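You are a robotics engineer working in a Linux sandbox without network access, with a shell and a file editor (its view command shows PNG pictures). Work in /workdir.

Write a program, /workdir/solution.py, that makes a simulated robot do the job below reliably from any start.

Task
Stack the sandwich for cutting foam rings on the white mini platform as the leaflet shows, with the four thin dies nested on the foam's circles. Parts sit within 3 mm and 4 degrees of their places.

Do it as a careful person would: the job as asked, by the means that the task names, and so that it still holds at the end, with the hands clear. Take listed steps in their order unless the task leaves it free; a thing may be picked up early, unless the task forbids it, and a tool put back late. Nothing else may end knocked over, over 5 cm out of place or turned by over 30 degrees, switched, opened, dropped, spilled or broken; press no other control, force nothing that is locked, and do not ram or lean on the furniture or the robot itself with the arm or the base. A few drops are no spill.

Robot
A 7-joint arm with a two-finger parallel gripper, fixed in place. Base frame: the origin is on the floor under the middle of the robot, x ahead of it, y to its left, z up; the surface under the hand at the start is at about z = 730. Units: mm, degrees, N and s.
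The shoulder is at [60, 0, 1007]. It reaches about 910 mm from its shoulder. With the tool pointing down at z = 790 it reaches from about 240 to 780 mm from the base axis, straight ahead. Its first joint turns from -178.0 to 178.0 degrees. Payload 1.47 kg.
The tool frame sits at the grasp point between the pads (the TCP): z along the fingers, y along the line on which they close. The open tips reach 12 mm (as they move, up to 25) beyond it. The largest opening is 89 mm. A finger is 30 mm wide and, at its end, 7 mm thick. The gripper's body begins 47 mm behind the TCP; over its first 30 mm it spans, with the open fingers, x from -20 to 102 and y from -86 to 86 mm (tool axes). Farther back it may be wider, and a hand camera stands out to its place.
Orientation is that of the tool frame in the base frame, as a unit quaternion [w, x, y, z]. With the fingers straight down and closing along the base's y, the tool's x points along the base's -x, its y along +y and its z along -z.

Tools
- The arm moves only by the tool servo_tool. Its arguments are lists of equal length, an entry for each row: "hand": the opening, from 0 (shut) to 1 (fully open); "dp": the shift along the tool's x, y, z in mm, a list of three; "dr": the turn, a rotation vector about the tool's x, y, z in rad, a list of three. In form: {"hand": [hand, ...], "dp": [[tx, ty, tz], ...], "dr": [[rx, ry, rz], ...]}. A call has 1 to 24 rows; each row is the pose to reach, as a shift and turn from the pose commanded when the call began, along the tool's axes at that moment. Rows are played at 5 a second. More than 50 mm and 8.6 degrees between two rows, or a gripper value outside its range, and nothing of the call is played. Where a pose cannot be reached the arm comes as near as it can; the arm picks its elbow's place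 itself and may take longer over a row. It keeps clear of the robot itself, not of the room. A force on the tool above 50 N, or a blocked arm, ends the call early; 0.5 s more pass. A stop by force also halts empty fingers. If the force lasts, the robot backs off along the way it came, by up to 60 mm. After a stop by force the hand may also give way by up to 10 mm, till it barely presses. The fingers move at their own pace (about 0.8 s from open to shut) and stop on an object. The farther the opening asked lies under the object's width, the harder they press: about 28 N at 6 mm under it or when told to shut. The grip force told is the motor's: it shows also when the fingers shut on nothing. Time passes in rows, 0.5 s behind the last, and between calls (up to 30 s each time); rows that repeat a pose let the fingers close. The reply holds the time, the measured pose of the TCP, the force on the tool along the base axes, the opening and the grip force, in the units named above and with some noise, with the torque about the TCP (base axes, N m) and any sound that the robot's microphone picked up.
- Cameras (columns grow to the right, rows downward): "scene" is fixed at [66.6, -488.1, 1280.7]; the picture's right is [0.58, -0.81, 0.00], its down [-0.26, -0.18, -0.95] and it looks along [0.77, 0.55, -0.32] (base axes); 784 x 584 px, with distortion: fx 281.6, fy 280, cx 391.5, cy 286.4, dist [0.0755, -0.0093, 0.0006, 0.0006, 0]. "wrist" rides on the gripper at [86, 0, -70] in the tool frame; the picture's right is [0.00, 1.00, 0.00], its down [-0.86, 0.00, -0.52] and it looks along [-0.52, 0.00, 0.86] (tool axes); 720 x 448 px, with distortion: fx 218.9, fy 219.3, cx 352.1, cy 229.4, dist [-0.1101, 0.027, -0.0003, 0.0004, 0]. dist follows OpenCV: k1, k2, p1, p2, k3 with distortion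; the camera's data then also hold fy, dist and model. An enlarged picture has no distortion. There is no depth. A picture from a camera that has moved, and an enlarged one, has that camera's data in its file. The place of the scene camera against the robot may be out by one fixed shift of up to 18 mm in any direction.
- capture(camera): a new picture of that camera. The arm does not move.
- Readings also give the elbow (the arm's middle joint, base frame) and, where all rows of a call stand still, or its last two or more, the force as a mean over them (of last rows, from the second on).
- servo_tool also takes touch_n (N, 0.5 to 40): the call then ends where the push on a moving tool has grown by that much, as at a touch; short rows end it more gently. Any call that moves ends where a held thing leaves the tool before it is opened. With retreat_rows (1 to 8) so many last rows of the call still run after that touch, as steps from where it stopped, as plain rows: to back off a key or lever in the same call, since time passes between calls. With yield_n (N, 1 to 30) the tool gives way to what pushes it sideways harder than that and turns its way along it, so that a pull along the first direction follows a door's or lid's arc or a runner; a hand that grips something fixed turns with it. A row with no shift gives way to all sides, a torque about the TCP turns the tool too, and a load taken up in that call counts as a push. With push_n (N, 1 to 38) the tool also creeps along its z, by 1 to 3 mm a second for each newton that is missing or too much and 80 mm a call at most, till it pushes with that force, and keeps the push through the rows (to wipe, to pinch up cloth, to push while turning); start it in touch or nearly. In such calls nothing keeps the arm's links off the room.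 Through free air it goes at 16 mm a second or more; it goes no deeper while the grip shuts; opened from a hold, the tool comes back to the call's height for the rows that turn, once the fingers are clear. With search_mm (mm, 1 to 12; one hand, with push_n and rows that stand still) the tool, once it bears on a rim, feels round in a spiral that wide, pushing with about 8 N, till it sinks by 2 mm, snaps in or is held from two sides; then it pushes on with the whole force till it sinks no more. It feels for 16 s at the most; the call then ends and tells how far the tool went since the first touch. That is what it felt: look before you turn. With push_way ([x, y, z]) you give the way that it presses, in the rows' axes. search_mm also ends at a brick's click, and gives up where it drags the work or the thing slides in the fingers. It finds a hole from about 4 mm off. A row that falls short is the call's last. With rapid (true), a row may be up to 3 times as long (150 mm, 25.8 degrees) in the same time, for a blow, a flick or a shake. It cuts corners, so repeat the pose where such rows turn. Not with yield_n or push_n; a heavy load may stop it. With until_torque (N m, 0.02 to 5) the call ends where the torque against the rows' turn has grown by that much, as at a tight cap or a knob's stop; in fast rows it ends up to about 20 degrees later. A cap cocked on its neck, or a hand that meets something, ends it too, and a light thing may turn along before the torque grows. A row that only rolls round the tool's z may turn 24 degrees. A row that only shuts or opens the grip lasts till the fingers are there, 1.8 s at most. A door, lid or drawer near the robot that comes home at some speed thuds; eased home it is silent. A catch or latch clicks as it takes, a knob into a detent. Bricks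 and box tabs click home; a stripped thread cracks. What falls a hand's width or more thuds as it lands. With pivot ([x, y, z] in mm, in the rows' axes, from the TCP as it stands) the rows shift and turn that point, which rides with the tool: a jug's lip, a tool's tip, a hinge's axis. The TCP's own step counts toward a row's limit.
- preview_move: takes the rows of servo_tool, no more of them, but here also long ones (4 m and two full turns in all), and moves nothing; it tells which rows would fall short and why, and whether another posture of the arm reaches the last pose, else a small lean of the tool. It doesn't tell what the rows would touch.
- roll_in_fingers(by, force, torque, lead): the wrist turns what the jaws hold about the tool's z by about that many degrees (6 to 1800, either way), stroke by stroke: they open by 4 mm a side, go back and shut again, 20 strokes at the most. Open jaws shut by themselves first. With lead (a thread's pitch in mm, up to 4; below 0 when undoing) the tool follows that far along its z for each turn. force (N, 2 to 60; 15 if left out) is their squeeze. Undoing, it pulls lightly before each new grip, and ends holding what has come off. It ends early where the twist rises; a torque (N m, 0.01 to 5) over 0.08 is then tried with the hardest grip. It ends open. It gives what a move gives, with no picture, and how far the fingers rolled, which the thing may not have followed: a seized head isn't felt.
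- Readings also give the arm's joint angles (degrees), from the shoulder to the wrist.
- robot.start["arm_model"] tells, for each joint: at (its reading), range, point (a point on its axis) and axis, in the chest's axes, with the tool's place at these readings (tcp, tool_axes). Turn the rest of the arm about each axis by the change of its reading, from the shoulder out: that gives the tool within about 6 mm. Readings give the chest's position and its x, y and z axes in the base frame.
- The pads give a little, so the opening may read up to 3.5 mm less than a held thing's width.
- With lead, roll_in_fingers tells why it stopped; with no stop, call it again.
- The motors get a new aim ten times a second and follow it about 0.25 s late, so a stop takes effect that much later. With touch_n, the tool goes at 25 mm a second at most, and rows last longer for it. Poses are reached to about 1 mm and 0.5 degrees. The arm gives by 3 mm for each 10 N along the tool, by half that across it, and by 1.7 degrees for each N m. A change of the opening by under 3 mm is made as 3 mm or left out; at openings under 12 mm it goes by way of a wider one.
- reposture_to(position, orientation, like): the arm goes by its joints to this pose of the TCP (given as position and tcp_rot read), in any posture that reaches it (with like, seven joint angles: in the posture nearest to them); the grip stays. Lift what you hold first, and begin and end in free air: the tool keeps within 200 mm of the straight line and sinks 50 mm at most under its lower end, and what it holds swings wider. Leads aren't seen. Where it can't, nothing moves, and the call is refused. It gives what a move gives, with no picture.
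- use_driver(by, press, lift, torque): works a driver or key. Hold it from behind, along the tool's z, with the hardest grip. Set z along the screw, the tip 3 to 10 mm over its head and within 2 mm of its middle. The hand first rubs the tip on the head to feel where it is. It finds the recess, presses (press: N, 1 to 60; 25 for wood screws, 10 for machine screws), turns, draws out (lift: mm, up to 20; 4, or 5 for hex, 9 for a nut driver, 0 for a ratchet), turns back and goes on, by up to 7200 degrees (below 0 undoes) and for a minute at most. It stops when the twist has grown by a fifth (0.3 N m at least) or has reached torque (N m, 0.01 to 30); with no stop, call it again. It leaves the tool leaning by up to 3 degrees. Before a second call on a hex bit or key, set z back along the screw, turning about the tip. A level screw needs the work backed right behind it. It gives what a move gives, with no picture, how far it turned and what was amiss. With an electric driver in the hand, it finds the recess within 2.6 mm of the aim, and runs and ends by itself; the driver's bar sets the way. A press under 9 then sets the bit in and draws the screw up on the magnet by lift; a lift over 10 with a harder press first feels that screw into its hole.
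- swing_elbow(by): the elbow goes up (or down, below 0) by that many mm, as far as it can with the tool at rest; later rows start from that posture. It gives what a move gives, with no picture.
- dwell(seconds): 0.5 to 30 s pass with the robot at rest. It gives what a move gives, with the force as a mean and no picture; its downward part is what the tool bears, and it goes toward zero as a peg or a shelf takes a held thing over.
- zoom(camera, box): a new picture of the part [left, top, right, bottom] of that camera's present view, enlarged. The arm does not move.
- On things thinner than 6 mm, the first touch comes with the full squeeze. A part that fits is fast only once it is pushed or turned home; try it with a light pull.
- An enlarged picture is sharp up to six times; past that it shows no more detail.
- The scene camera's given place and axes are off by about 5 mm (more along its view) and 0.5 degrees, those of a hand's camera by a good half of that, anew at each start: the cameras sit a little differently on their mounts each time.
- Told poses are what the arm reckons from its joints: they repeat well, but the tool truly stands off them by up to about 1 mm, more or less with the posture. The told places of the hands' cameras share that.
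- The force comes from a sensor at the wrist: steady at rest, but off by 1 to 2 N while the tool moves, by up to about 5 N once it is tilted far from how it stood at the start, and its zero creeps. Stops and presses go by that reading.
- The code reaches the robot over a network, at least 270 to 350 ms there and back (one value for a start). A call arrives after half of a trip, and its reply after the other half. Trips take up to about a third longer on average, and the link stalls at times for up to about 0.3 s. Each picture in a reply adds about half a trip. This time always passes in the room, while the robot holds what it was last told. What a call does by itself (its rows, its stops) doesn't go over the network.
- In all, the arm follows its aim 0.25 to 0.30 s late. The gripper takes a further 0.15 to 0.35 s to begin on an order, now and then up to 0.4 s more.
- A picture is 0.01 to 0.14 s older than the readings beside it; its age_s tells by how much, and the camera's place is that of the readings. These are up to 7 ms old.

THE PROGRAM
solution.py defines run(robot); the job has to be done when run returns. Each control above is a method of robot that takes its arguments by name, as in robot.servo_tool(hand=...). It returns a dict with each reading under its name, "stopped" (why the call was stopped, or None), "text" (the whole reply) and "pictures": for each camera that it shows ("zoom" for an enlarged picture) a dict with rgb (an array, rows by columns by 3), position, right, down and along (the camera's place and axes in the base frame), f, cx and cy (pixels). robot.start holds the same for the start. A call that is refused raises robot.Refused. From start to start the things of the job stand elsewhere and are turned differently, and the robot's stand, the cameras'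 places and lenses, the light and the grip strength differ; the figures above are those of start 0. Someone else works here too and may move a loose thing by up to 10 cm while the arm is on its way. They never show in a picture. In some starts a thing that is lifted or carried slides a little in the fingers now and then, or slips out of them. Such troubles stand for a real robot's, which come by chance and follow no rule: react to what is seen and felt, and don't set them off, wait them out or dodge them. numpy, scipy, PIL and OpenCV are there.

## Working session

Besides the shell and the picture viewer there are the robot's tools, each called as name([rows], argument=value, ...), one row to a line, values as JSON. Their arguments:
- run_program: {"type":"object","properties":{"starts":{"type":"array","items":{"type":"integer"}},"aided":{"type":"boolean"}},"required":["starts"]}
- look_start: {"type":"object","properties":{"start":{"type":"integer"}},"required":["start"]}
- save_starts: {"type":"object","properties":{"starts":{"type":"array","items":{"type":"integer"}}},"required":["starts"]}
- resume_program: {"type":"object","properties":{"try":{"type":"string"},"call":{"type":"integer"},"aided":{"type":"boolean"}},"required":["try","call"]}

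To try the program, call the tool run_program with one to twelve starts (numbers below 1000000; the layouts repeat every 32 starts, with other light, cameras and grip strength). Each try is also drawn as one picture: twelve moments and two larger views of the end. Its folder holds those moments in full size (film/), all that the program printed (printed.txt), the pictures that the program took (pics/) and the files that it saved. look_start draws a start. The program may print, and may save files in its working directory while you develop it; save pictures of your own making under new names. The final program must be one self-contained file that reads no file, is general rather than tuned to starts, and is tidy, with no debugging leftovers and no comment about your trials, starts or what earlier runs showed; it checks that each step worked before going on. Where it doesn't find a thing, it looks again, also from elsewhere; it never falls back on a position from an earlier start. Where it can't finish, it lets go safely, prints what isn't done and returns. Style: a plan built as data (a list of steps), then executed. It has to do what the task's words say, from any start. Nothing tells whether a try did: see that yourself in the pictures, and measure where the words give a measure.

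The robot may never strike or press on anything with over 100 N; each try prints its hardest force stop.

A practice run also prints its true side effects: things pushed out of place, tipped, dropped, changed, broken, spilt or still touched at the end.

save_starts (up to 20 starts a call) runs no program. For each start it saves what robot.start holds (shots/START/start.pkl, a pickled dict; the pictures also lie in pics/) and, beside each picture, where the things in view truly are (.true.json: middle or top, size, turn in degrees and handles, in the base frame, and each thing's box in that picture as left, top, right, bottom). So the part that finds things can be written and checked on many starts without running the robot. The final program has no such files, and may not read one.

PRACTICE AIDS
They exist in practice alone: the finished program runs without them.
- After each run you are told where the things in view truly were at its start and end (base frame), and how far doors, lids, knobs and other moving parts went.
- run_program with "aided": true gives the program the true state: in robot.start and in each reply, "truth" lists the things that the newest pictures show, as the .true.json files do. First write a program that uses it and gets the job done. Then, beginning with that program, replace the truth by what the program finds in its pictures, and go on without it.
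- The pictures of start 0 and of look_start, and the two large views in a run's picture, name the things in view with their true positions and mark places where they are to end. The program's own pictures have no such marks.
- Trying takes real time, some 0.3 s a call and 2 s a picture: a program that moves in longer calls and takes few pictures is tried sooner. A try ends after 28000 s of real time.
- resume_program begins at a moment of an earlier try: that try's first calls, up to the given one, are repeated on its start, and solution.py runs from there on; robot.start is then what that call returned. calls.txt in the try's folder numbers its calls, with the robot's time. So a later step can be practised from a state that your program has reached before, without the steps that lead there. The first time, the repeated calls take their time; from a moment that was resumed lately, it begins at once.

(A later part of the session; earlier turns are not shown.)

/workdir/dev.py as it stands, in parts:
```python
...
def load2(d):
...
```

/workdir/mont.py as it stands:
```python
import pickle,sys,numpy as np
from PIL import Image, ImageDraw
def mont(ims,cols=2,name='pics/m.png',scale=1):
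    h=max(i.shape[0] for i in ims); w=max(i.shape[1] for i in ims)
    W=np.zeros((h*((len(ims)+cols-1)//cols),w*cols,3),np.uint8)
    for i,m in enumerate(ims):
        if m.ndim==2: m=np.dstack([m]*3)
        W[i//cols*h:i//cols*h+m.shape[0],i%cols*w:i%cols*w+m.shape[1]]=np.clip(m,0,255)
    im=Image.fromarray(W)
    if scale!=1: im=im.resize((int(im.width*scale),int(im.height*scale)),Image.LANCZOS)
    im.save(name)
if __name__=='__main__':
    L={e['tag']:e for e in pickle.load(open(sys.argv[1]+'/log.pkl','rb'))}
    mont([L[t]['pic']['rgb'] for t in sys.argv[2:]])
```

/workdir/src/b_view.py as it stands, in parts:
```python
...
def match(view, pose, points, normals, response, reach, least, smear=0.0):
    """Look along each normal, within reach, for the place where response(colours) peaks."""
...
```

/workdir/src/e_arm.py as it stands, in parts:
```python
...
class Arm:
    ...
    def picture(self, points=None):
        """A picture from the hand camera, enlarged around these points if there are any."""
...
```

```bash
cd /workdir; cat src/e_arm.py src/f_job.py; cat devtail.py
```

```text
# ---------------------------------------------------------------- the arm

def pointing_down(yaw, lean=0.0):
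    """Tool axes with the fingers down, leaning toward yaw, and the camera on that side."""
    return turn("z", yaw) @ np.diag([1.0, -1.0, -1.0]) @ turn("y", lean)


def tip_corners(opening):
    """The two corners of the fingertips in the tool's axes; the tips draw back as the jaws open."""
    reach = math.sqrt(55.0 ** 2 - (opening / 2 - 9.0) ** 2) - 30.1
    return np.array([[-FINGER_HALF_WIDTH, 0.0, reach], [FINGER_HALF_WIDTH, 0.0, reach]])


def within_reach(tool):
    wrist = tool.local(SHOULDER) + np.array([0.0, 0.0, 247.0])
    return math.hypot(wrist[2], math.hypot(wrist[0], wrist[1]) - 76.0) < 636.0


@dataclass(frozen=True)
class Stance:
    """How the hand stands to something of a given width."""
    yaw: float
    lean: float
    width: float

    @staticmethod
    def reaching(place, yaw, width):
        """The most upright stance in which the arm gets to a place and well above it."""
        stances = [Stance(yaw, lean, width) for lean in LEANS]
        return next((s for s in stances if within_reach(s.tool(place, place.at[2] + 33.0))), stances[-1])

    def tool(self, place, tip_height):
        """The tool's pose with the jaws on both sides of a place and their lowest corners at a height."""
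        axes = pointing_down(self.yaw, self.lean)
        inset = GRIP_DEPTH * math.tan(math.radians(45.0 - self.lean)) if self.lean else FINGER_HALF_WIDTH
        corner = place.at_height(tip_height).at - inset * turn("z", self.yaw)[:, 0]
        return Pose(corner - axes @ tip_corners(self.width)[0], axes)


class Arm:
    """Straight moves, the jaws and the hand camera."""

    def __init__(self, robot):
        self.robot = robot
        self.reading = robot.start
        self.aim = self.pose
        self.opening = FULL_OPENING
        self.lens = robot.start["pictures"]["wrist"]
        self.camera_on_tool = self.pose.inverse().carrying(told_camera(self.lens))

    @property
    def pose(self):
        w, x, y, z = self.reading["tcp_rot"]
        return Pose(np.array(self.reading["position"], float), Rotation.from_quat([x, y, z, w]).as_matrix())

    @property
    def tip_height(self):
        return float(self.pose.world(tip_corners(self.reading["gripper_width"]))[:, 2].min())

    def grips(self, part):
        width = self.reading["gripper_width"]
        return width > self.opening + 0.4 and abs(width - part.width) < 3.5

    def reposture(self, goal):
        """Go by the joints to a pose, with the elbow up and the wrist unwound."""
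        heading = math.degrees(math.atan2(*(goal.at - SHOULDER)[1::-1]))
        x, y, z, w = Rotation.from_matrix(goal.axes).as_quat().tolist()
        self.reading = self.robot.reposture_to(position=goal.at.tolist(), orientation=[w, x, y, z],
                                               like=[heading, 0.0, 0.0, 110.0, 0.0, 65.0, wrap(heading - goal.yaw)])
        self.aim = self.pose

    def move(self, goal, pace=30.0, opening=None, rest=0, **guard):
        """Go straight to a pose, so many mm a row, and rest there some rows; False if stopped short."""
        self.opening = self.opening if opening is None else min(opening, FULL_OPENING)
        while True:
            way = self.aim.inverse().carrying(goal)
            change = np.concatenate([way.at, Rotation.from_matrix(way.axes).as_rotvec(degrees=True)])
            needed = max(1, math.ceil(np.linalg.norm(change[:3]) / pace), math.ceil(np.linalg.norm(change[3:]) / 6.0))
            count = min(needed, 24 - rest)
            rows = np.outer(np.minimum(np.arange(1, count + rest + 1), count) / needed, change)
            self.reading = self.robot.servo_tool(hand=[self.opening / FULL_OPENING] * len(rows), dp=rows[:, :3].tolist(),
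                                                 dr=np.radians(rows[:, 3:]).tolist(), **guard)
            self.aim = self.aim.moved(rows[-1])
            if self.reading["stopped"] or np.linalg.norm(self.aim.at - self.pose.at) > 4.0:
                self.aim = self.pose
                return False
            if count == needed:
                return True

    def raise_to(self, tip_height, pace=15.0, rest=0):
        """Go straight up or down until the fingertips are at a height."""
        level = self.aim.world(tip_corners(self.reading["gripper_width"]))[:, 2].min()
        return self.move(self.aim.shifted((tip_height - level) * UP), pace, rest=rest)

    def feel_down(self, lowest):
        """Sink slowly to a light touch, or till the fingertips are at a height; their height then."""
        self.move(self.aim.shifted((lowest - self.tip_height) * UP), 1.2, touch_n=2.5)
        return self.tip_height

    def set_jaws(self, opening):
        self.move(self.aim, opening=opening, rest=4)

    def picture(self, points=None):
        """A picture from the hand camera, enlarged around these points if there are any."""
        if points is not None:
            camera = self.pose.carrying(self.camera_on_tool)
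            lens = dict(self.lens, position=camera.at, **dict(zip(("right", "down", "along"), camera.axes.T)))
            size = np.array(lens["rgb"].shape[1::-1], float)
            pixels = np.clip(View(lens, Mount.as_told()).pixels(points), 0.0, size)
            half = size / 2 * np.clip(np.max(np.ptp(pixels, axis=0) / size), 1 / 6, 1.0)
            middle = np.clip((pixels.min(axis=0) + pixels.max(axis=0)) / 2, half, size - half)
            if half[0] < 0.45 * size[0]:
                box = np.round([middle - half, middle + half]).astype(int).ravel().tolist()
                return self.robot.zoom(camera="wrist", box=box)["pictures"]["zoom"]
        return self.robot.capture(camera="wrist")["pictures"]["wrist"]


# ---------------------------------------------------------------- the job

class Trouble(Exception):
    """A step that cannot be finished."""


@dataclass
class Hold:
    """A part in the jaws."""
    part: Part
    stance: Stance
    origin: Pose                    # where it was taken from
    in_hand: Pose                   # its pose in the tool's axes


class Job:
    def __init__(self, robot):
        self.arm = Arm(robot)
        self.start = robot.start
        self.mount = Mount.as_told()
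        self.board = None
        self.platform = None
        self.circles = None         # the middle of the foam's print
        self.foam_felt = None       # the fingertips' height when they touch the foam
        self.likely = {}            # for each part, the places where it may lie
        self.placed = {}            # for each part in the sandwich, its pose
        self.hold = None

    # ---- looking

    def look(self, points=None):
        return View(self.arm.picture(points), self.mount)

    def go(self, goal, **how):
        if not self.arm.move(goal, **how):
            raise Trouble("the arm does not get to " + str(np.round(goal.at).tolist()))

    def over_board(self, x, y, height, yaw=0.0, lean=0.0):
        return Pose(self.board.world([x, y, height]), pointing_down(self.board.yaw + yaw, lean))

    def first_views(self):
        """The pictures of the start, then new ones around the robot."""
        yield View(self.start["pictures"]["wrist"], self.mount)
        yield View(self.start["pictures"]["scene"], self.mount)
        for heading in (0.0, 50.0, -50.0):
            self.arm.reposture(Pose(turn("z", heading) @ [450.0, 0.0, TABLE_Z + 300.0], pointing_down(heading, 15.0)))
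            yield self.look()

    def measure_board(self):
        """Find the board, and from its grid the camera's true place on the hand."""
        stations = [(-48.0, 0.0, 213.0, 0.0, 15.0), (-28.0, 0.0, 103.0, 50.0, 0.0), (-28.0, 0.0, 103.0, -50.0, 0.0),
                    (-28.0, 0.0, 93.0, 0.0, 28.0), (-28.0, 0.0, 73.0, 0.0, 0.0)]
        for view in self.first_views():
            self.board = find_board(view)
            if self.board is None:
                continue
            self.arm.reposture(self.over_board(-148.0, 0.0, 253.0))
            pictures, places = [self.start["pictures"]["wrist"]], [np.array(self.start["position"])]
            for station in stations:
                self.go(self.over_board(*station))
                pictures.append(self.arm.picture())
                places.append(self.arm.pose.at)
                if station is stations[0]:
                    self.board = find_board(View(pictures[-1], self.mount)) or self.board
            measured = calibrate(pictures[1:], told_shift(pictures, places), self.board)
            if measured:
                self.mount, self.board = measured
                return
            self.arm.raise_to(TABLE_Z + 250.0, 30.0)
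        raise Trouble("the board is not to be seen")

    def survey(self):
        """From high up, note where the platform and each part seem to be."""
        self.go(self.over_board(-48.0, 0.0, 213.0, lean=15.0))
        reach = np.array([BOARD[0] / 2, BOARD[1] / 6])
        thirds = [self.board.shifted(y * self.board.axes[:, 1]) for y in (-2 * reach[1], 0.0, 2 * reach[1])]
        views = [self.look(third.world(rectangle(*2 * reach + [0.0, 80.0], 40.0, 0.0)[0])) for third in thirds]
        for part in (PLATFORM, SPACER, GREEN_PAD, FOAM, *DIES, CLEAR_PAD):
            peaks = [peak for view, third in zip(views, thirds)
                     for peak in self.candidates(view, part, third, reach, (-6.0, 0.0, 6.0))]
            taken = [poses[0] for poses in self.likely.values() if poses]
            self.likely[part] = [pose for _, pose in best_apart(peaks, 15.0)
                                 if all(gap(pose, other) > 40.0 for other in taken)][:2]

    def candidates(self, view, part, middle, reach, yaws, rests=(REST_HEIGHT,), cell=1.0):
        """Scored poses where a part may lie near a place, at any of these heights over the board."""
        peaks = []
        for rest in (0.0,) if part is PLATFORM else rests:
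            plane = middle.at_height(self.board.at[2] + rest + part.thickness)
            peaks += search(view, part, plane, np.array(reach), yaws, cell)
        peaks = [peak for peak in peaks if np.all(np.abs(self.board.local(peak[1].at)[:2]) < np.array(BOARD[:2]) / 2)]
        if part.look == "white":
            peaks = [peak for peak in peaks if has_guides(view, self.board, peak[1]) == (part is PLATFORM)]
        return best_apart(peaks, 10.0)

    def guesses(self, part):
        """Places worth a close look: those noted, then what shows from other viewpoints."""
        yield from self.likely.pop(part, [])
        for x, lean in ((-40.0, 20.0), (-110.0, 30.0)):
            for y in (0.0, -240.0, 240.0):
                self.clear_height()
                self.arm.move(self.over_board(x, y, 120.0, lean=lean), opening=FULL_OPENING)
                middle = self.board.shifted(y * self.board.axes[:, 1])
                peaks = self.candidates(self.look(), part, middle, (150.0, 160.0), np.arange(-90.0, 90.0, 5.0),
                                        (REST_HEIGHT, 0.0), 1.5)
                yield from (pose for score, pose in peaks[:2] if score > 0.2)

    def stance_for(self, part, place):
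        turned = 0.0 if part.is_ring else wrap(place.yaw - self.board.yaw, 180.0)
        return Stance.reaching(place, self.board.yaw + turned, part.width)

    def clear_height(self):
        """Make sure that the fingertips are above everything on the board."""
        if self.arm.tip_height < self.board.at[2] + 36.0:
            self.arm.raise_to(self.board.at[2] + 42.0)

    def look_over(self, part, place, margin):
        """An enlarged picture of a place, from right above it."""
        self.clear_height()
        stance = self.stance_for(part, place)
        self.arm.move(stance.tool(place, self.board.at[2] + 48.0), opening=part.width + 30.0)
        return self.look(place.world(outline(part, margin)))

    def inspect(self, part, guess):
        """The part's exact pose, seen from close by, or None if it is not near the guess."""
        for _ in range(3):
            view = self.look_over(part, guess, 18.0)
            peaks = self.candidates(view, part, guess, (16.0, 16.0), np.arange(-12.0, 13.0, 3.0), (REST_HEIGHT, 0.0))
            if not peaks or peaks[0][0] < (0.4 if part.look == "clear" else 0.6):
                return None
            share, pose = fit_part(view, part, peaks[0][1])
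            if gap(pose, guess) < 8.0:
                return pose if share > (0.35 if part.look == "clear" else 0.55) else None
            guess = pose
        return None

    def locate(self, part):
        for guess in self.guesses(part):
            pose = self.inspect(part, guess)
            if pose is not None:
                return pose
        raise Trouble(f"the {part.name} is not to be seen")

    def find_platform(self):
        pose = self.locate(PLATFORM)
        self.platform = Pose.level(*pose.at[:2], self.board.at[2] + PLATFORM.thickness,
                                   self.board.yaw + wrap(pose.yaw - self.board.yaw, 180.0))

    # ---- handling

    @property
    def stack_top(self):
        return self.platform.at[2] + sum(part.thickness for part in self.placed if not part.is_ring)

    def seat(self, part):
        """Where a part's top face is to end up."""
        lift = DIES[0].thickness if part is CLEAR_PAD else 0.0
        return (self.circles if part.is_ring else self.platform).at_height(self.stack_top + lift + part.thickness)

    def pick(self, part, place):
        """Take a part by its edges and lift it; False if it is not in the jaws after that."""
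        arm, stance, top = self.arm, self.stance_for(part, place), place.at[2]
        self.likely[part] = [place]
        if not arm.move(stance.tool(place, top + 8.0), 15.0, opening=part.width + 13.0):
            return False
        floor = arm.feel_down(self.board.at[2] - 5.0)
        if floor > self.board.at[2] + 3.0:
            return False
        depth = min(GRIP_DEPTH, top - self.board.at[2] - 0.3)
        arm.move(stance.tool(place, floor + top - self.board.at[2] - depth), rest=1)
        arm.set_jaws(part.width - part.squeeze)
        if arm.grips(part):
            tool = arm.pose
            centred = place.at - tool.local(place.at)[1] * tool.axes[:, 1]
            self.hold = Hold(part, stance, place, tool.inverse().carrying(Pose.level(*centred, stance.yaw)))
            arm.raise_to(self.board.at[2] + 40.0, 10.0)
        return self.still_held(part)

    def still_held(self, part):
        """Whether the part is in the jaws; if not, they open."""
        if not self.arm.grips(part):
            self.hold = None
            self.arm.set_jaws(part.width + 13.0)
        return self.hold is not None

    def see_held(self, view):
        """The held part's pose now, from the picture if it shows well enough."""
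        tool = self.arm.pose
        share, pose = fit_held(view, self.hold.part, tool.carrying(self.hold.in_hand))
        if share > 0.45:
            self.hold.in_hand = tool.inverse().carrying(pose)
        return tool.carrying(self.hold.in_hand)

    def look_at_held(self):
        return self.look(self.arm.pose.carrying(self.hold.in_hand).world(outline(self.hold.part, 10.0)))

    def carry(self, part, tip_height):
        """Bring the held part over its seat and lower the fingertips to a height; False if it got lost."""
        seat = self.seat(part)
        self.see_held(self.look_at_held())
        stance = Stance(self.board.yaw if part.is_ring else seat.yaw, self.hold.stance.lean, part.width)
        tool = stance.tool(seat, self.arm.tip_height)
        self.arm.move(tool.shifted((seat.at - tool.carrying(self.hold.in_hand).at) * [1.0, 1.0, 0.0]))
        return self.still_held(part) and self.arm.raise_to(tip_height, 8.0) and self.still_held(part)

    def release(self):
        self.arm.set_jaws(self.hold.part.width + 10.0)
        self.hold = None
        self.clear_height()

    def lay_plate(self, part):
        """Set the held plate down between the guides."""
        arm, seat = self.arm, self.seat(part)
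        if not self.carry(part, self.platform.at[2] + GUIDE_HEIGHT + 2.0):
            return False
        for _ in range(4):
            held = arm.pose.carrying(self.hold.in_hand) if part.is_faint else self.see_held(self.look_at_held())
            if gap(held, seat) < 0.7:
                break
            arm.move(arm.aim.shifted(0.8 * (seat.at - held.at) * [1.0, 1.0, 0.0]), rest=1)
            if not self.still_held(part):
                return False
        arm.feel_down(self.stack_top - 1.0)
        self.release()
        return True

    def plate_sits(self, part):
        seat = self.seat(part)
        view = self.look_over(part, seat, 14.0)
        if part.look == "clear":
            return self.cover_sits(view)
        share, pose = fit_part(view, part, seat, 2.0, 2.0)
        if part is FOAM:
            share, self.circles = fit_print(self.look(seat.world(outline(DIES[-1], 6.0))), seat, DIES)
        return (share > 0.5 and has_colour(view, part, seat) and gap(pose, seat) < 2.8
                and abs(wrap(pose.yaw - seat.yaw)) < 3.0 and pose.tilt < 2.0 and pose.at[2] < seat.at[2] + 3.5)

    def cover_sits(self, view):
        """The clear pad hardly shows on the foam, so the shut fingers feel its height."""
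        seat = self.seat(CLEAR_PAD)
        self.go(Stance(seat.yaw, 0.0, 20.0).tool(seat, seat.at[2] + 12.0), opening=20.0, pace=10.0)
        height = self.arm.feel_down(seat.at[2] - 2.5) - self.foam_felt
        self.clear_height()
        return abs(height - DIES[0].thickness - CLEAR_PAD.thickness) < 1.5

    def nest_die(self, part):
        """Line the held die up with its circle, just over the foam, and let it go."""
        arm = self.arm
        if not self.carry(part, self.stack_top + 6.0):
            return False
        self.foam_felt = arm.feel_down(self.stack_top - 3.0)
        arm.raise_to(self.foam_felt + 1.5, rest=1)
        inner = [pose for die, pose in self.placed.items() if die.is_ring][-1:]
        lean_to = 0.5 * (inner[0].at - self.circles.at) if inner else np.zeros(3)
        for attempt in range(8):
            if not self.still_held(part):
                return False
            view = self.look(np.vstack([self.circles.world(outline(DIES[-1], 4.0)),
                                        arm.pose.carrying(self.hold.in_hand).world(outline(part, 6.0))]))
            share, circles = fit_print(view, self.circles, DIES[DIES.index(part):])
            error = ((circles if share > 0.3 else self.circles).at + lean_to - self.see_held(view).at) * [1.0, 1.0, 0.0]
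            if np.linalg.norm(error) < 0.4 + 0.08 * attempt:
                break
            arm.move(arm.aim.shifted(0.8 * error), rest=1)
        self.release()
        return True

    def die_sits(self, part):
        seat = self.seat(part)
        view = self.look_over(DIES[-1], seat, 6.0)
        share, circles = fit_print(view, self.circles, DIES[DIES.index(part) + 1:])
        share, pose = fit_part(view, part, seat.shifted(circles.at - self.circles.at))
        return share > 0.6 and gap(pose, circles) < 2.0, pose.shifted(self.circles.at - circles.at)

    def add(self, part):
        """Put a part on the sandwich and see that it sits."""
        for _ in range(TRIES):
            if not self.pick(part, self.locate(part)):
                continue
            if part.is_ring:
                if self.nest_die(part):
                    sits, pose = self.die_sits(part)
                    if sits:
                        self.placed[part] = pose
                        return
            elif self.lay_plate(part) and self.plate_sits(part):
                self.placed[part] = self.seat(part)
                return
        raise Trouble(f"the {part.name} does not sit in its place")

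    def withdraw(self):
        """Put back what is held, and take the hand away."""
        if self.board is None:
            return
        self.clear_height()
        if self.hold is not None:
            self.arm.move(self.hold.stance.tool(self.hold.origin, self.arm.tip_height))
            self.arm.feel_down(self.hold.origin.at[2] - GRIP_DEPTH)
            self.release()
        self.arm.move(self.over_board(-100.0, 0.0, 200.0), opening=FULL_OPENING)


PLAN = [
    ("measure the board", Job.measure_board),
    ("survey the parts", Job.survey),
    ("find the white platform", Job.find_platform),
    ("lay the black card spacer", Job.add, SPACER),
    ("lay the green pad", Job.add, GREEN_PAD),
    ("lay the foam strip", Job.add, FOAM),
    ("nest the tiny die", Job.add, DIES[0]),
    ("nest the small die", Job.add, DIES[1]),
    ("nest the medium die", Job.add, DIES[2]),
    ("nest the large die", Job.add, DIES[3]),
    ("lay the clear pad", Job.add, CLEAR_PAD),
]


def run(robot):
    job = Job(robot)
    for done, (_, action, *arguments) in enumerate(PLAN):
        try:
            action(job, *arguments)
        except (Trouble, robot.Refused) as trouble:
            print(f"Stopped: {trouble}. Not done: {', '.join(step[0] for step in PLAN[done:])}.")
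            break
    else:
        print("The sandwich is stacked.")
    job.withdraw()


# ======== development logging (not part of the final program)
import pickle as _pk, functools as _ft, time as _tm
_OUT = open('out.txt', 'w'); _LOG = []; _TR = {}; _S = dict(depth=0, job=None)
np.set_printoptions(precision=1, suppress=True, linewidth=200)
def _fmt(x):
    if isinstance(x, Pose):
        j = _S['job']
        if j is not None and j.platform is not None:
            l = j.platform.local(x.at); return f"<{l[0]:.1f} {l[1]:.1f} z{x.at[2]:.1f} y{wrap(x.yaw-j.platform.yaw,180):.1f} t{x.tilt:.1f}>"
        return f"<{x.at[0]:.1f} {x.at[1]:.1f} z{x.at[2]:.1f} y{x.yaw:.1f} t{x.tilt:.1f}>"
    if isinstance(x, Part): return x.name.split()[0]
    if isinstance(x, View): return f"#{x.picture.get('n')}"
    if isinstance(x, (float, np.floating)): return f"{x:.2f}"
    if isinstance(x, (list, tuple)): return '[' + ' '.join(map(_fmt, x[:3])) + ']'
    if isinstance(x, (Job, Arm, np.ndarray)): return ''
    return str(x)
def _say(*a): print('  ' * _S['depth'] + ' '.join(a), file=_OUT, flush=True)
def _truth(part):
    t = _TR.get({'foam': 'marked'}.get(part.name.split()[0], part.name.split()[0]))
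    if not t: return ''
    return ' TRUE' + _fmt(Pose.level(*t['centre'][:2], sum(t['foot_top_z']) / 2 + part.thickness / 2, t['yaw'] + 90)) + f"t{t['tilt']}"
def _wrap(f, head=False):
    @_ft.wraps(f)
    def g(*a, **k):
        if head: _say('>', f.__name__, *map(_fmt, a)); _S['depth'] += 1
        try: r = f(*a, **k)
        finally:
            if head: _S['depth'] -= 1
        parts = [x for x in a if isinstance(x, Part)]
        extra = _truth(parts[0]) if parts and f.__name__.startswith('fit') else ''
        if f.__name__ == 'set_jaws': extra = f" w={a[0].reading['gripper_width']} f={a[0].reading['finger_force']} tip={a[0].tip_height:.1f} t={a[0].reading['clock']}"
        if not head or r is not None: _say(f.__name__, *([] if head else map(_fmt, a[:3])), '->', _fmt(r) + extra)
        return r
    return g
for _n in ('fit_part', 'fit_held', 'fit_print'): globals()[_n] = _wrap(globals()[_n])
for _n in _HEADS if '_HEADS' in globals() else [n for n in vars(Job) if n in ('add', 'inspect', 'pick', 'lay_plate', 'nest_die', 'plate_sits', 'die_sits', 'cover_sits', 'square', 'fetch', 'rescue', 'check', 'slide_to_edge', 'seat_die', 'settle')]: setattr(Job, _n, _wrap(getattr(Job, _n), True))
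Job.candidates = _wrap(Job.candidates)
Arm.feel_down = _wrap(Arm.feel_down); Arm.set_jaws = _wrap(Arm.set_jaws)
PLAN = [(s[0], getattr(Job, s[1].__name__), *s[2:]) for s in PLAN]
class _Robot:
    def __init__(s, r):
        s._r = r; s.start = r.start; s.Refused = r.Refused; s.n = 0; s.last = r.start
        for t in r.start.get('truth', []): _TR[t['name'].split()[0]] = t
    def __getattr__(s, name):
        def call(**k):
            r = getattr(s._r, name)(**k); s.n += 1
            for t in r.get('truth', []) or []: _TR[t['name'].split()[0]] = t
            if 'position' in r: s.last = r
            if name in ('zoom', 'capture'):
                p = list(r['pictures'].values())[0]; p['n'] = s.n
                _LOG.append(dict(tag=s.n, pic=p, position=s.last['position'], tcp_rot=s.last['tcp_rot'], width=s.last['gripper_width'], truth=dict(_TR)))
            if r.get('stopped') and 'as much as was asked' not in r['stopped']: _say(f"!! call {s.n}", name, r['stopped'], str(r.get('position')))
            if r.get('sound'): _say(f"!! call {s.n} sound", str(r['sound']))
            return r
        return call
_move = Arm.move
def _mv(self, goal, *a, **k):
    r = _move(self, goal, *a, **k)
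    if not r and not self.reading['stopped']: _say('!! SHORT', _fmt(goal), _fmt(self.pose), str(self.reading['joint angles']))
    return r
Arm.move = _mv
_init = Job.__init__
def _ji(self, robot): _init(self, robot); _S['job'] = self
Job.__init__ = _ji
_run = run
def run(robot):
    try: _run(_Robot(robot))
    finally:
        j = _S['job']
        P = lambda p: None if p is None else (p.at, p.axes)
        for e in _LOG: e['pic'] = {k: v for k, v in e['pic'].items() if k != 'rgb'}
        _pk.dump(dict(log=_LOG, mount=(j.mount.shift, j.mount.change, j.mount.gains), board=P(j.board), platform=P(j.platform), circles=P(j.circles)), open('log2.pkl', 'wb'))
        _say('clock', str(j.arm.reading['clock']))
```

```bash
cd /workdir; python stats.py 015; ls runs | tail -20; cat dev.py stats.py
```

```text
015_start52 picks 8 inspects 9 held 24 clock 297.2
015_start53 picks 8 inspects 9 held 21 clock 304.0
015_start54 picks 8 inspects 9 held 25 clock 303.9
015_start55 picks 8 inspects 9 held 24 clock 307.0
015_start56 picks 8 inspects 9 held 20 clock 304.3
015_start57 picks 8 inspects 9 held 23 clock 305.0
015_start58 picks 8 inspects 9 held 23 clock 311.3
015_start59 picks 8 inspects 9 held 22 clock 307.8
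015_start60 picks 8 inspects 9 held 23 clock 302.2
015_start61 picks 8 inspects 9 held 20 clock 290.8
015_start62 picks 8 inspects 9 held 21 clock 285.3
015_start63 picks 8 inspects 10 held 26 clock 322.0
idat..black 0.34@53/0.94; idat..clear 0.26@58/0.41; idat..foam 0.25@53/0.44; idat..green 0.93@61/0.99; idat..large 0.97@54/0.98; idat..medium 0.99@52/0.99; idat..small 0.7@56/0.78; idat..tiny 0.1@53/1.00; idat..white 0.98@58/0.99; idat.inspect.black 0.84@57/0.86; idat.inspect.clear 0.49@57/0.65; idat.inspect.foam 1.0@52/1.00; idat.inspect.green 0.92@55/0.99; idat.inspect.large 1.0@52/1.00; idat.inspect.medium 1.0@52/1.00; idat.inspect.small 1.0@52/1.00; idat.inspect.tiny 0.96@63/1.00; idat.inspect.white 0.97@54/0.98; held.lay_pla.black 1.0@52/1.00; held.lay_pla.clear 0.84@55/0.88; held.lay_pla.foam 0.89@58/1.00; held.lay_pla.green 0.86@56/0.95; held.nest_di.large 0.84@55/0.93; held.nest_di.medium 0.84@52/0.92; held.nest_di.small 0.85@59/0.92; held.nest_di.tiny 1.0@52/1.00; part.die_sit.large 1.0@52/1.00; part.die_sit.medium 1.0@52/1.00; part.die_sit.small 1.0@52/1.00; part.die_sit.tiny 1.0@52/1.00; part.inspect.black 0.96@57/0.99; part.inspect.clear 0.55@56/0.66; part.inspect.foam 1.0@52/1.00; part.inspect.green 0.91@55/1.00; part.inspect.large 1.0@52/1.00; part.inspect.medium 1.0@52/1.00; part.inspect.small 1.0@52/1.00; part.inspect.tiny 0.53@63/1.00; part.inspect.white 0.92@60/0.94; part.plate_s.black 0.91@58/0.94; part.plate_s.foam 0.9@59/0.93; part.plate_s.green 0.93@61/0.97; prin.die_sit. 1.0@52/1.00; prin.nest_di. 0.42@63/0.63; prin.plate_s. 1.0@52/1.00; e..54 7.8@55/10.95; e..57 1.3@56/1.90
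012_start0
013_start14
014_start14
014_start15
014_start16
014_start17
014_start18
014_start19
015_start52
015_start53
015_start54
015_start55
015_start56
015_start57
015_start58
015_start59
015_start60
015_start61
015_start62
015_start63
import pickle,glob,json,sys,time,warnings
src=''.join(open(f).read() for f in sorted(glob.glob('/workdir/src/*.py')))
DEBUG={}
exec(compile(src,'all.py','exec'))
from mont import mont
np.set_printoptions(precision=2,suppress=True,linewidth=170)
def load(d): return {e['tag']:e for e in pickle.load(open(d+'/log.pkl','rb'))}
RUNS=sorted(glob.glob('runs/008*')+glob.glob('runs/010*')+glob.glob('runs/011*'))
KEY={'black':SPACER,'green':GREEN_PAD,'marked':FOAM,'tiny':DIES[0],'small':DIES[1],'medium':DIES[2],'large':DIES[3],'clear':CLEAR_PAD}
def setup(d):
    L=load(d)
    tags=['start']+[f'cal{i}' for i in range(5)]
    sh=told_shift([L[t]['pic'] for t in tags],[np.array(L[t]['position']) for t in tags])
    b=find_board(View(L['cal0']['pic'],Mount.as_told()))
    m,B=calibrate([L[t]['pic'] for t in tags[1:]],sh,b)
    return m,B
def cached(d,C={}):
    import os
    if not C and os.path.exists('cal2.pkl'): C.update(pickle.load(open('cal2.pkl','rb')))
    if d not in C:
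        m,B=setup(d); C[d]=(m.shift,m.change,B.at,B.axes,m.gains); pickle.dump(C,open('cal2.pkl','wb'))
    a=C[d]; return Mount(a[0],a[1],a[4]),Pose(a[2],a[3])
def draw(v,items,gain=1):
    im=np.clip(v.picture['rgb']*float(gain),0,255).astype(np.uint8).copy()
    for pts,col in items:
        for u in v.pixels(pts):
            if np.all(np.abs(u)<3000): cv2.circle(im,(int(round(u[0]*16)),int(round(u[1]*16))),12,col,-1,cv2.LINE_AA,4)
    return im
def true_pose(T,part,B=None):
    return Pose.level(*T['centre'][:2],(T['foot_top_z'][0]+T['foot_top_z'][1])/2+part.thickness/2,T['yaw']+90)
from PIL import Image
def load2(d):
    D=pickle.load(open(d+'/log2.pkl','rb')); L={}
    fs=sorted(glob.glob(d+'/pics/*.png'))
    fs=[f for f in fs if not f.split('/')[-1].startswith('000_')]
    assert len(fs)==len(D['log']),(len(fs),len(D['log']))
    for e,f in zip(D['log'],fs):
        e['file']=f; L[e['tag']]=e
    m=Mount(*D['mount'])
    def V(n):
        e=L[n]
        if 'rgb' not in e['pic']: e['pic']['rgb']=np.array(Image.open(e['file']).convert('RGB'))
        return View(e['pic'],m)
    return L,V,Pose(*D['board']),D['platform'] and Pose(*D['platform'])
import sys,re,glob,collections,numpy as np
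Q=collections.defaultdict(list)
for d in sorted(sum([glob.glob(f'runs/{a}_*') for a in sys.argv[1:]],[])):
    t=open(d+'/out.txt').read().splitlines()
    n=lambda w:sum(l.strip().startswith(w) for l in t)
    ev=[l.strip()[:110] for l in t if '!!' in l or re.search(r'(sits|pick|plate|die) -> \[?False',l)]
    print(d[5:],'picks',n('> pick'),'inspects',n('> inspect'),'held',n('fit_held'),t[-1],*ev[:6],sep=' ')
    ctx=''
    for l in t:
        s=l.strip()
        if s.startswith('>'): ctx=s.split()[1]
        m=re.match(r'(fit_\w+|candidates)\s+#\d+ (\w*).*-> \[\[?(\d\.\d+)',s)
        if m: Q[(m[1],ctx,m[2])].append((float(m[3]),d[-6:]))
        m=re.match(r'set_jaws\s+(57|54).00.* f=(\S+)',s)
        if m: Q[('force','',m[1])].append((float(m[2]),d[-6:]))
print('; '.join(f"{k[0][4:8]}.{k[1][:7]}.{k[2]} {min(v)[0]}@{min(v)[1].split('t')[-1]}/{np.median([x[0] for x in v]):.2f}" for k,v in sorted(Q.items())))
```

View /workdir/start0/pics/000_wrist.png

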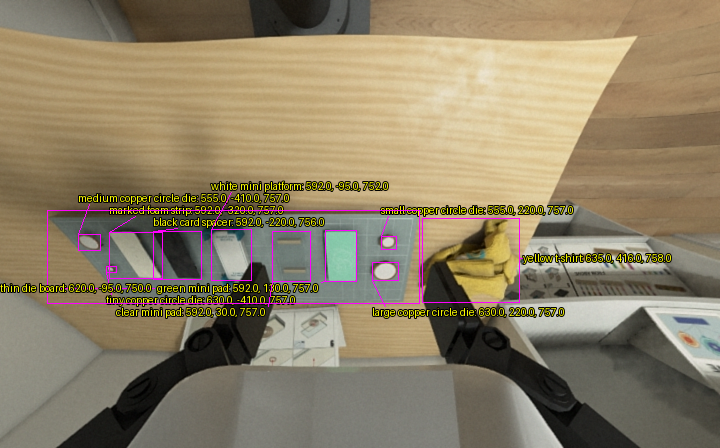

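```bash
cd /workdir; sed -n '/> add  tiny/,$p' runs/015_start63/out.txt | cut -c1-170; ls runs/015_start63; cat runs/015_start63/printed.txt
```

```text
> add  tiny
  > inspect  tiny <38.2 -315.5 z757.8 y0.0 t0.0>
    candidates  #71 tiny -> [[1.00 <32.2 -315.5 z748.8 y0.0 t0.0>]]
    fit_part #71 tiny <32.2 -315.5 z748.8 y0.0 t0.0> -> [0.53 <32.0 -314.8 z748.9 y0.0 t0.0>]
  candidates  #73 tiny -> []
  candidates  #75 tiny -> [[0.96 <37.2 -314.8 z757.8 y0.0 t0.0>]]
  > inspect  tiny <37.2 -314.8 z757.8 y0.0 t0.0>
    candidates  #77 tiny -> [[1.00 <37.2 -314.8 z757.8 y0.0 t0.0>]]
    fit_part #77 tiny <37.2 -314.8 z757.8 y0.0 t0.0> -> [1.00 <36.8 -315.2 z757.8 y0.0 t0.0>]
  inspect -> <36.8 -315.2 z757.8 y0.0 t0.0>
  > pick  tiny <36.8 -315.2 z757.8 y0.0 t0.0>
    feel_down  742.84 -> 747.48
    set_jaws  17.00 -> None w=18.9 f=17.4 tip=750.1 t=151.1
  pick -> True
  > nest_die  tiny
    fit_held #83 tiny <36.5 -314.7 z795.7 y0.0 t0.2> -> [1.00 <36.4 -315.2 z796.2 y0.0 t0.1>]
    feel_down  760.84 -> 763.34
    fit_print #88 <-0.8 0.1 z763.4 y-0.0 t0.1> [tiny small medium] -> [0.48 <-0.7 -0.2 z763.4 y0.0 t0.1>]
    fit_held #88 tiny <-0.0 0.5 z772.6 y0.0 t0.1> -> [1.00 <0.3 0.5 z772.8 y0.0 t0.2>]
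    fit_print #90 <-0.8 0.1 z763.4 y-0.0 t0.1> [tiny small medium] -> [0.47 <-0.8 -0.1 z763.4 y0.0 t0.1>]
    fit_held #90 tiny <-1.1 0.0 z772.7 y0.0 t0.2> -> [1.00 <-1.2 0.2 z772.7 y0.0 t0.4>]
    fit_print #92 <-0.8 0.1 z763.4 y-0.0 t0.1> [tiny small medium] -> [0.42 <-0.6 0.0 z763.4 y0.0 t0.1>]
    fit_held #92 tiny <-0.3 -0.3 z772.7 y0.0 t0.4> -> [1.00 <-0.3 -0.1 z772.6 y0.0 t0.4>]
    set_jaws  29.00 -> None w=28.8 f=0.1 tip=764.6 t=169.6
  nest_die -> True
  > die_sits  tiny
    fit_print #96 <-0.8 0.1 z763.4 y-0.0 t0.1> [small medium large] -> [1.00 <-0.7 -0.2 z763.3 y-0.0 t0.1>]
    fit_part #96 tiny <-0.7 -0.2 z764.8 y-0.0 t0.1> -> [1.00 <-0.5 -0.4 z764.7 y-0.0 t0.1>]
  die_sits -> [True <-0.6 -0.1 z764.8 y-0.0 t0.1>]
> add  small
  > inspect  small <-37.0 314.8 z757.8 y0.0 t0.0>
    candidates  #98 small -> [[1.00 <-36.0 314.8 z757.8 y0.0 t0.0>]]
    fit_part #98 small <-36.0 314.8 z757.8 y0.0 t0.0> -> [1.00 <-36.6 315.1 z757.9 y0.0 t0.0>]
  inspect -> <-36.6 315.1 z757.9 y0.0 t0.0>
  > pick  small <-36.6 315.1 z757.9 y0.0 t0.0>
    feel_down  742.84 -> 747.52
    set_jaws  28.00 -> None w=29.7 f=17.0 tip=750.6 t=187.1
  pick -> True
  > nest_die  small
    fit_held #104 small <-36.2 315.4 z795.4 y0.0 t0.1> -> [0.99 <-35.9 314.8 z795.7 y0.0 t0.3>]
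    feel_down  760.84 -> 763.22
    fit_print #109 <-0.8 0.1 z763.4 y-0.0 t0.1> [small medium large] -> [0.64 <-0.5 -0.0 z763.7 y-0.0 t0.1>]
    fit_held #109 small <-0.4 0.5 z772.9 y0.0 t0.1> -> [0.88 <-0.4 0.4 z772.7 y0.0 t0.3>]
    fit_print #111 <-0.8 0.1 z763.4 y-0.0 t0.1> [small medium large] -> [0.63 <-0.6 -0.0 z763.7 y-0.0 t0.1>]
    fit_held #111 small <-0.4 0.3 z772.7 y-0.1 t0.3> -> [0.88 <-0.4 0.4 z772.7 y-0.1 t0.3>]
    fit_print #113 <-0.8 0.1 z763.4 y-0.0 t0.1> [small medium large] -> [0.63 <-0.5 -0.0 z763.7 y-0.0 t0.1>]
    fit_held #113 small <-0.4 0.4 z772.7 y0.0 t0.3> -> [0.88 <-0.4 0.4 z772.7 y0.0 t0.3>]
    set_jaws  40.00 -> None w=40.0 f=0.0 tip=766.0 t=205.1
  nest_die -> True
  > die_sits  small
    fit_print #117 <-0.8 0.1 z763.4 y-0.0 t0.1> [medium large] -> [1.00 <-0.7 -0.0 z763.5 y-0.0 t0.1>]
    fit_part #117 small <-0.7 -0.0 z765.0 y-0.0 t0.1> -> [1.00 <-1.1 -0.6 z764.8 y-0.0 t0.1>]
  die_sits -> [True <-1.1 -0.4 z764.7 y-0.0 t0.1>]
> add  medium
  > inspect  medium <-36.8 -315.5 z757.8 y0.0 t0.0>
    candidates  #119 medium -> [[1.00 <-37.8 -314.5 z757.8 y0.0 t0.0>]]
    fit_part #119 medium <-37.8 -314.5 z757.8 y0.0 t0.0> -> [1.00 <-38.2 -314.8 z757.9 y0.0 t0.0>]
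  inspect -> <-38.2 -314.8 z757.9 y0.0 t0.0>
  > pick  medium <-38.2 -314.8 z757.9 y0.0 t0.0>
    feel_down  742.84 -> 747.52
    set_jaws  39.00 -> None w=40.7 f=17.0 tip=750.8 t=222.6
  pick -> True
  > nest_die  medium
    fit_held #125 medium <-37.6 -314.6 z795.1 y0.0 t0.0> -> [1.00 <-37.7 -315.0 z796.1 y0.0 t0.3>]
    feel_down  760.84 -> 763.28
    fit_print #130 <-0.8 0.1 z763.4 y-0.0 t0.1> [medium large] -> [0.63 <-0.9 -0.3 z763.4 y-0.0 t0.0>]
    fit_held #130 medium <-1.3 -0.1 z772.4 y0.0 t0.3> -> [0.92 <-1.3 -0.2 z771.9 y0.0 t0.4>]
    fit_print #132 <-0.8 0.1 z763.4 y-0.0 t0.1> [medium large] -> [0.62 <-0.9 -0.4 z763.5 y-0.0 t0.0>]
    fit_held #132 medium <-1.3 -0.2 z771.9 y0.0 t0.4> -> [0.91 <-1.3 -0.2 z771.9 y0.0 t0.3>]
    fit_print #134 <-0.8 0.1 z763.4 y-0.0 t0.1> [medium large] -> [0.69 <-0.8 -0.0 z763.7 y-0.0 t0.0>]
    fit_held #134 medium <-0.4 -0.7 z773.0 y0.0 t0.3> -> [0.92 <-0.3 -0.3 z773.2 y0.0 t0.4>]
    fit_print #136 <-0.8 0.1 z763.4 y-0.0 t0.1> [medium large] -> [0.72 <-0.9 0.1 z763.7 y-0.0 t0.1>]
    fit_held #136 medium <-0.3 -0.2 z773.2 y0.0 t0.4> -> [0.92 <-0.3 -0.2 z773.3 y0.0 t0.4>]
    fit_print #138 <-0.8 0.1 z763.4 y-0.0 t0.1> [medium large] -> [0.67 <-0.8 0.0 z763.7 y-0.0 t0.1>]
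    fit_held #138 medium <-1.6 0.3 z773.2 y0.0 t0.4> -> [0.88 <-1.5 0.2 z772.9 y0.0 t0.5>]
    set_jaws  51.00 -> None w=50.8 f=0.0 tip=766.6 t=244.9
  nest_die -> True
  > die_sits  medium
    fit_print #142 <-0.8 0.1 z763.4 y-0.0 t0.1> [large] -> [1.00 <-0.9 -0.1 z763.8 y-0.0 t0.1>]
    fit_part #142 medium <-0.9 -0.1 z765.3 y-0.0 t0.1> -> [1.00 <-1.9 -0.0 z765.1 y-0.0 t0.1>]
  die_sits -> [True <-1.8 0.2 z764.6 y-0.0 t0.1>]
> add  large
  > inspect  large <38.0 314.8 z757.8 y0.0 t0.0>
    candidates  #144 large -> [[1.00 <39.0 314.8 z757.8 y0.0 t0.0>]]
    fit_part #144 large <39.0 314.8 z757.8 y0.0 t0.0> -> [1.00 <38.4 315.0 z757.8 y0.0 t0.0>]
  inspect -> <38.4 315.0 z757.8 y0.0 t0.0>
  > pick  large <38.4 315.0 z757.8 y0.0 t0.0>
    feel_down  742.84 -> 747.50
    set_jaws  50.00 -> None w=52.0 f=17.0 tip=750.6 t=262.4
  pick -> True
  > nest_die  large
    fit_held #150 large <37.9 314.9 z795.1 y0.0 t0.0> -> [1.00 <38.8 314.5 z795.9 y0.0 t0.5>]
    feel_down  760.84 -> 763.39
    fit_print #155 <-0.8 0.1 z763.4 y-0.0 t0.1> [large] -> [0.77 <-0.7 -0.1 z763.8 y-0.0 t0.1>]
    fit_held #155 large <-1.2 -0.2 z773.2 y0.0 t0.5> -> [0.93 <-1.7 -0.3 z773.2 y0.0 t0.4>]
    fit_print #157 <-0.8 0.1 z763.4 y-0.0 t0.1> [large] -> [0.77 <-0.7 -0.1 z763.8 y-0.0 t0.1>]
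    fit_held #157 large <-1.7 -0.3 z773.2 y0.0 t0.4> -> [0.93 <-1.7 -0.3 z773.2 y0.0 t0.4>]
    fit_print #159 <-0.8 0.1 z763.4 y-0.0 t0.1> [large] -> [0.81 <-0.9 -0.3 z763.8 y-0.0 t0.1>]
    fit_held #159 large <-0.3 0.3 z773.2 y0.0 t0.4> -> [0.87 <-0.6 0.0 z773.1 y0.0 t0.3>]
    fit_print #161 <-0.8 0.1 z763.4 y-0.0 t0.1> [large] -> [0.80 <-0.7 -0.1 z763.8 y-0.0 t0.1>]
    fit_held #161 large <-2.1 -0.7 z773.2 y0.0 t0.3> -> [0.92 <-1.8 -0.3 z773.3 y0.0 t0.1>]
    set_jaws  62.00 -> None w=62.1 f=0.1 tip=767.1 t=282.4
  nest_die -> True
  > die_sits  large
    fit_print #165 <-0.8 0.1 z763.4 y-0.0 t0.1> [] -> [1.00 <-1.1 0.0 z763.4 y-0.0 t0.1>]
    fit_part #165 large <-1.1 0.0 z764.9 y-0.0 t0.1> -> [1.00 <-2.1 -0.1 z764.9 y-0.0 t0.1>]
  die_sits -> [True <-1.8 -0.1 z764.8 y-0.0 t0.1>]
> add  clear
  > inspect  clear <0.1 123.2 z759.8 y0.0 t0.0>
    candidates  #167 clear -> [[0.59 <1.1 124.2 z759.8 y0.0 t0.0>] [0.20 <-12.9 127.2 z750.8 y0.0 t0.0>] [0.19 <0.3 134.3 z759.8 y9.0 t0.0>]]
    fit_part #167 clear <1.1 124.2 z759.8 y0.0 t0.0> -> [0.73 <0.4 125.2 z759.9 y-0.1 t0.0>]
  inspect -> <0.4 125.2 z759.9 y-0.1 t0.0>
  > pick  clear <0.4 125.2 z759.9 y-0.1 t0.0>
    feel_down  742.84 -> 747.65
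    set_jaws  56.00 -> None w=58.0 f=17.0 tip=753.0 t=299.0
  pick -> True
  > lay_plate  clear
    fit_held #173 clear <0.6 125.1 z794.8 y-0.1 t0.0> -> [0.86 <-1.3 125.2 z793.0 y-0.2 t0.5>]
    feel_down  762.84 -> 764.57
    set_jaws  68.00 -> None w=68.1 f=0.0 tip=766.8 t=309.9
  lay_plate -> True
  > plate_sits  clear
    > cover_sits  #180
      feel_down  765.34 -> 767.18
    cover_sits -> True
  plate_sits -> True
clock 322.0
calls.txt
film
film.png
log2.pkl
out.txt
pics
printed.txt
solution.py
The sandwich is stacked.
```

```bash
cd /workdir; cat > slid2.py <<'E'
import re,glob,sys,numpy as np,collections
P=r'<(\S+) (\S+) z(\S+) y(\S+) t([^>]+)>'
F=collections.defaultdict(list);S=collections.defaultdict(list)
for d in sorted(sum([glob.glob(f'runs/{a}_*') for a in sys.argv[1:]],[])):
    ctx='';k=0
    for l in open(d+'/out.txt'):
        s=l.strip()
        if s.startswith('>'): ctx=' '.join(s.split()[1:3]);k=0
        m=re.match(r'fit_held #(\d+) (\w+) '+P+r' -> \[(\S+) '+P,s)
        if m:
            a=np.array(m.groups()[2:7],float);b=np.array(m.groups()[8:13],float);dd=b-a
            if np.hypot(*dd[:2])>1.3 or abs(dd[2])>1.6 or abs(dd[4])>1.5: print(d[5:],m[2],'look',k,'#'+m[1],dd.round(1),m[8])
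            k+=1
        m=re.match(r'feel_down\s+(\S+) -> (\S+)',s)
        if m and ctx.startswith(('lay','cover')): F[ctx if ctx[0]=='l' else 'cover'].append(round(float(m[2])-float(m[1]),1))
        m=re.match(r'fit_part #(\d+) (\w+) '+P+r' -> \[(\S+) '+P,s)
        if m and ctx.startswith('plate_sits'): S[m[2]].append(np.array(m.groups()[8:13],float))
for k,v in F.items(): print(k,sorted(v))
for k,v in S.items(): print(k,np.min(v,0),np.max(v,0))
E
python slid2.py 014 015; ls runs/015_start63/pics | head -30
```

```text
014_start14 large look 0 #134 [ 0.7 -0.4 -2.   0.   0.2] 1.00
014_start14 clear look 0 #155 [-1.1  0.1 -1.8 -0.1  0.8] 0.95
014_start15 green look 0 #40 [ 1.9 -0.6  0.5  0.3  0.2] 0.89
014_start15 large look 0 #134 [ 1.  -0.6  1.6  0.   0.1] 1.00
014_start15 clear look 0 #153 [-1.3 -0.1 -1.4  0.1  0.8] 0.93
014_start16 large look 0 #142 [ 1.4 -0.1  1.3  0.   0.7] 1.00
014_start17 clear look 0 #161 [-2.3  0.4 -1.7 -0.1  0.9] 0.93
014_start18 clear look 0 #161 [-0.8  0.2 -1.6  0.   0.5] 0.85
014_start19 clear look 0 #157 [-1.5  0.3 -0.9  0.3  0.3] 0.85
015_start52 clear look 0 #161 [-1.7  0.4 -1.5 -0.4  0.8] 0.89
015_start55 large look 0 #142 [1.6 0.3 0.9 0.  0.6] 1.00
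015_start55 large look 1 #147 [-1.4 -0.3 -0.7  0.  -0.5] 0.84
015_start56 green look 1 #43 [ 0.1 -1.  -2.  -0.2  0.1] 0.86
015_start57 clear look 0 #159 [-1.7  0.7 -1.  -0.1  0.3] 0.88
015_start58 clear look 0 #159 [-1.6  0.1 -1.4  0.3  0.3] 0.84
015_start59 tiny look 0 #76 [-0.3 -0.3  1.9  0.   0.3] 1.00
015_start60 large look 0 #138 [ 1.3 -0.7  1.   0.   0.1] 0.98
015_start61 clear look 0 #154 [-1.6  0.2 -1.6  0.   0.4] 0.91
015_start62 green look 0 #40 [ 1.6 -0.5  0.5 -0.5  0.3] 0.88
015_start62 clear look 0 #155 [-1.8  0.2 -1.6 -0.1  0.6] 0.91
015_start63 clear look 0 #173 [-1.9  0.1 -1.8 -0.1  0.5] 0.86
lay_plate black [-0.3, -0.2, -0.2, -0.2, -0.1, -0.1, 0.0, 0.1, 0.1, 0.1, 0.2, 0.3, 0.3, 0.5, 0.5, 0.6, 0.7, 1.1]
lay_plate green [0.0, -0.0, 0.3, 0.3, 0.4, 0.5, 0.7, 0.7, 0.8, 0.9, 1.1, 1.3, 1.7, 2.8, 4.2, 4.3, 4.8, 5.0]
lay_plate foam [-0.2, -0.1, -0.1, 0.0, 0.2, 0.2, 0.2, 0.2, 0.4, 0.4, 0.5, 0.5, 0.6, 0.6, 0.7, 0.7, 0.8, 1.0]
lay_plate clear [0.3, 0.4, 0.6, 0.7, 0.7, 1.0, 1.0, 1.0, 1.2, 1.2, 1.4, 1.4, 1.5, 1.7, 1.8, 2.1, 2.4, 3.4]
cover [1.6, 1.8, 1.8, 1.8, 2.0, 2.1, 2.1, 2.2, 2.2, 2.3, 2.3, 2.3, 2.3, 2.4, 2.6, 2.6, 2.8, 2.8]
black [-8.000e-01 -3.000e-01  7.573e+02 -2.000e-01  1.000e-01] [2.000e-01 2.000e-01 7.587e+02 4.000e-01 7.000e-01]
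green [-2.000e-01 -7.000e-01  7.612e+02 -4.000e-01  1.000e-01] [5.000e-01 7.000e-01 7.638e+02 4.000e-01 5.000e-01]
foam [-4.000e-01 -6.000e-01  7.632e+02 -3.000e-01  1.000e-01] [8.000e-01 7.000e-01 7.655e+02 3.000e-01 5.000e-01]
000_scene.json
000_scene.png
000_wrist.json
000_wrist.png
004_wrist.json
004_wrist.png
007_wrist.json
007_wrist.png
009_wrist.json
009_wrist.png
012_wrist.json
012_wrist.png
015_wrist.json
015_wrist.png
017_zoom.json
017_zoom.png
018_zoom.json
018_zoom.png
019_zoom.json
019_zoom.png
022_zoom.json
022_zoom.png
024_zoom.json
024_zoom.png
032_zoom.json
032_zoom.png
043_zoom.json
043_zoom.png
046_zoom.json
046_zoom.png
```

```bash
cd /workdir; cat > t10.py <<'E'
from dev import *
L,V,B,P=load2('runs/015_start63')
print(sorted(L))
a=V(22); b=V(173)
e=L[173]; 
im=[a.picture['rgb'],b.picture['rgb']]
Image.fromarray(np.vstack(im)).save('pics/m.png')
E
python t10.py
```

```text
[3, 5, 7, 9, 11, 13, 14, 15, 17, 19, 25, 34, 36, 42, 45, 50, 52, 58, 61, 63, 68, 69, 71, 73, 75, 77, 83, 88, 90, 92, 96, 98, 104, 109, 111, 113, 117, 119, 125, 130, 132, 134, 136, 138, 142, 144, 150, 155, 157, 159, 161, 165, 167, 173, 180]Traceback (most recent call last):
  File "/workdir/t10.py", line 4, in <module>
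    a=V(22); b=V(173)
  File "/workdir/dev.py", line 41, in V
    e=L[n]
      ~^^^
KeyError: 22
```

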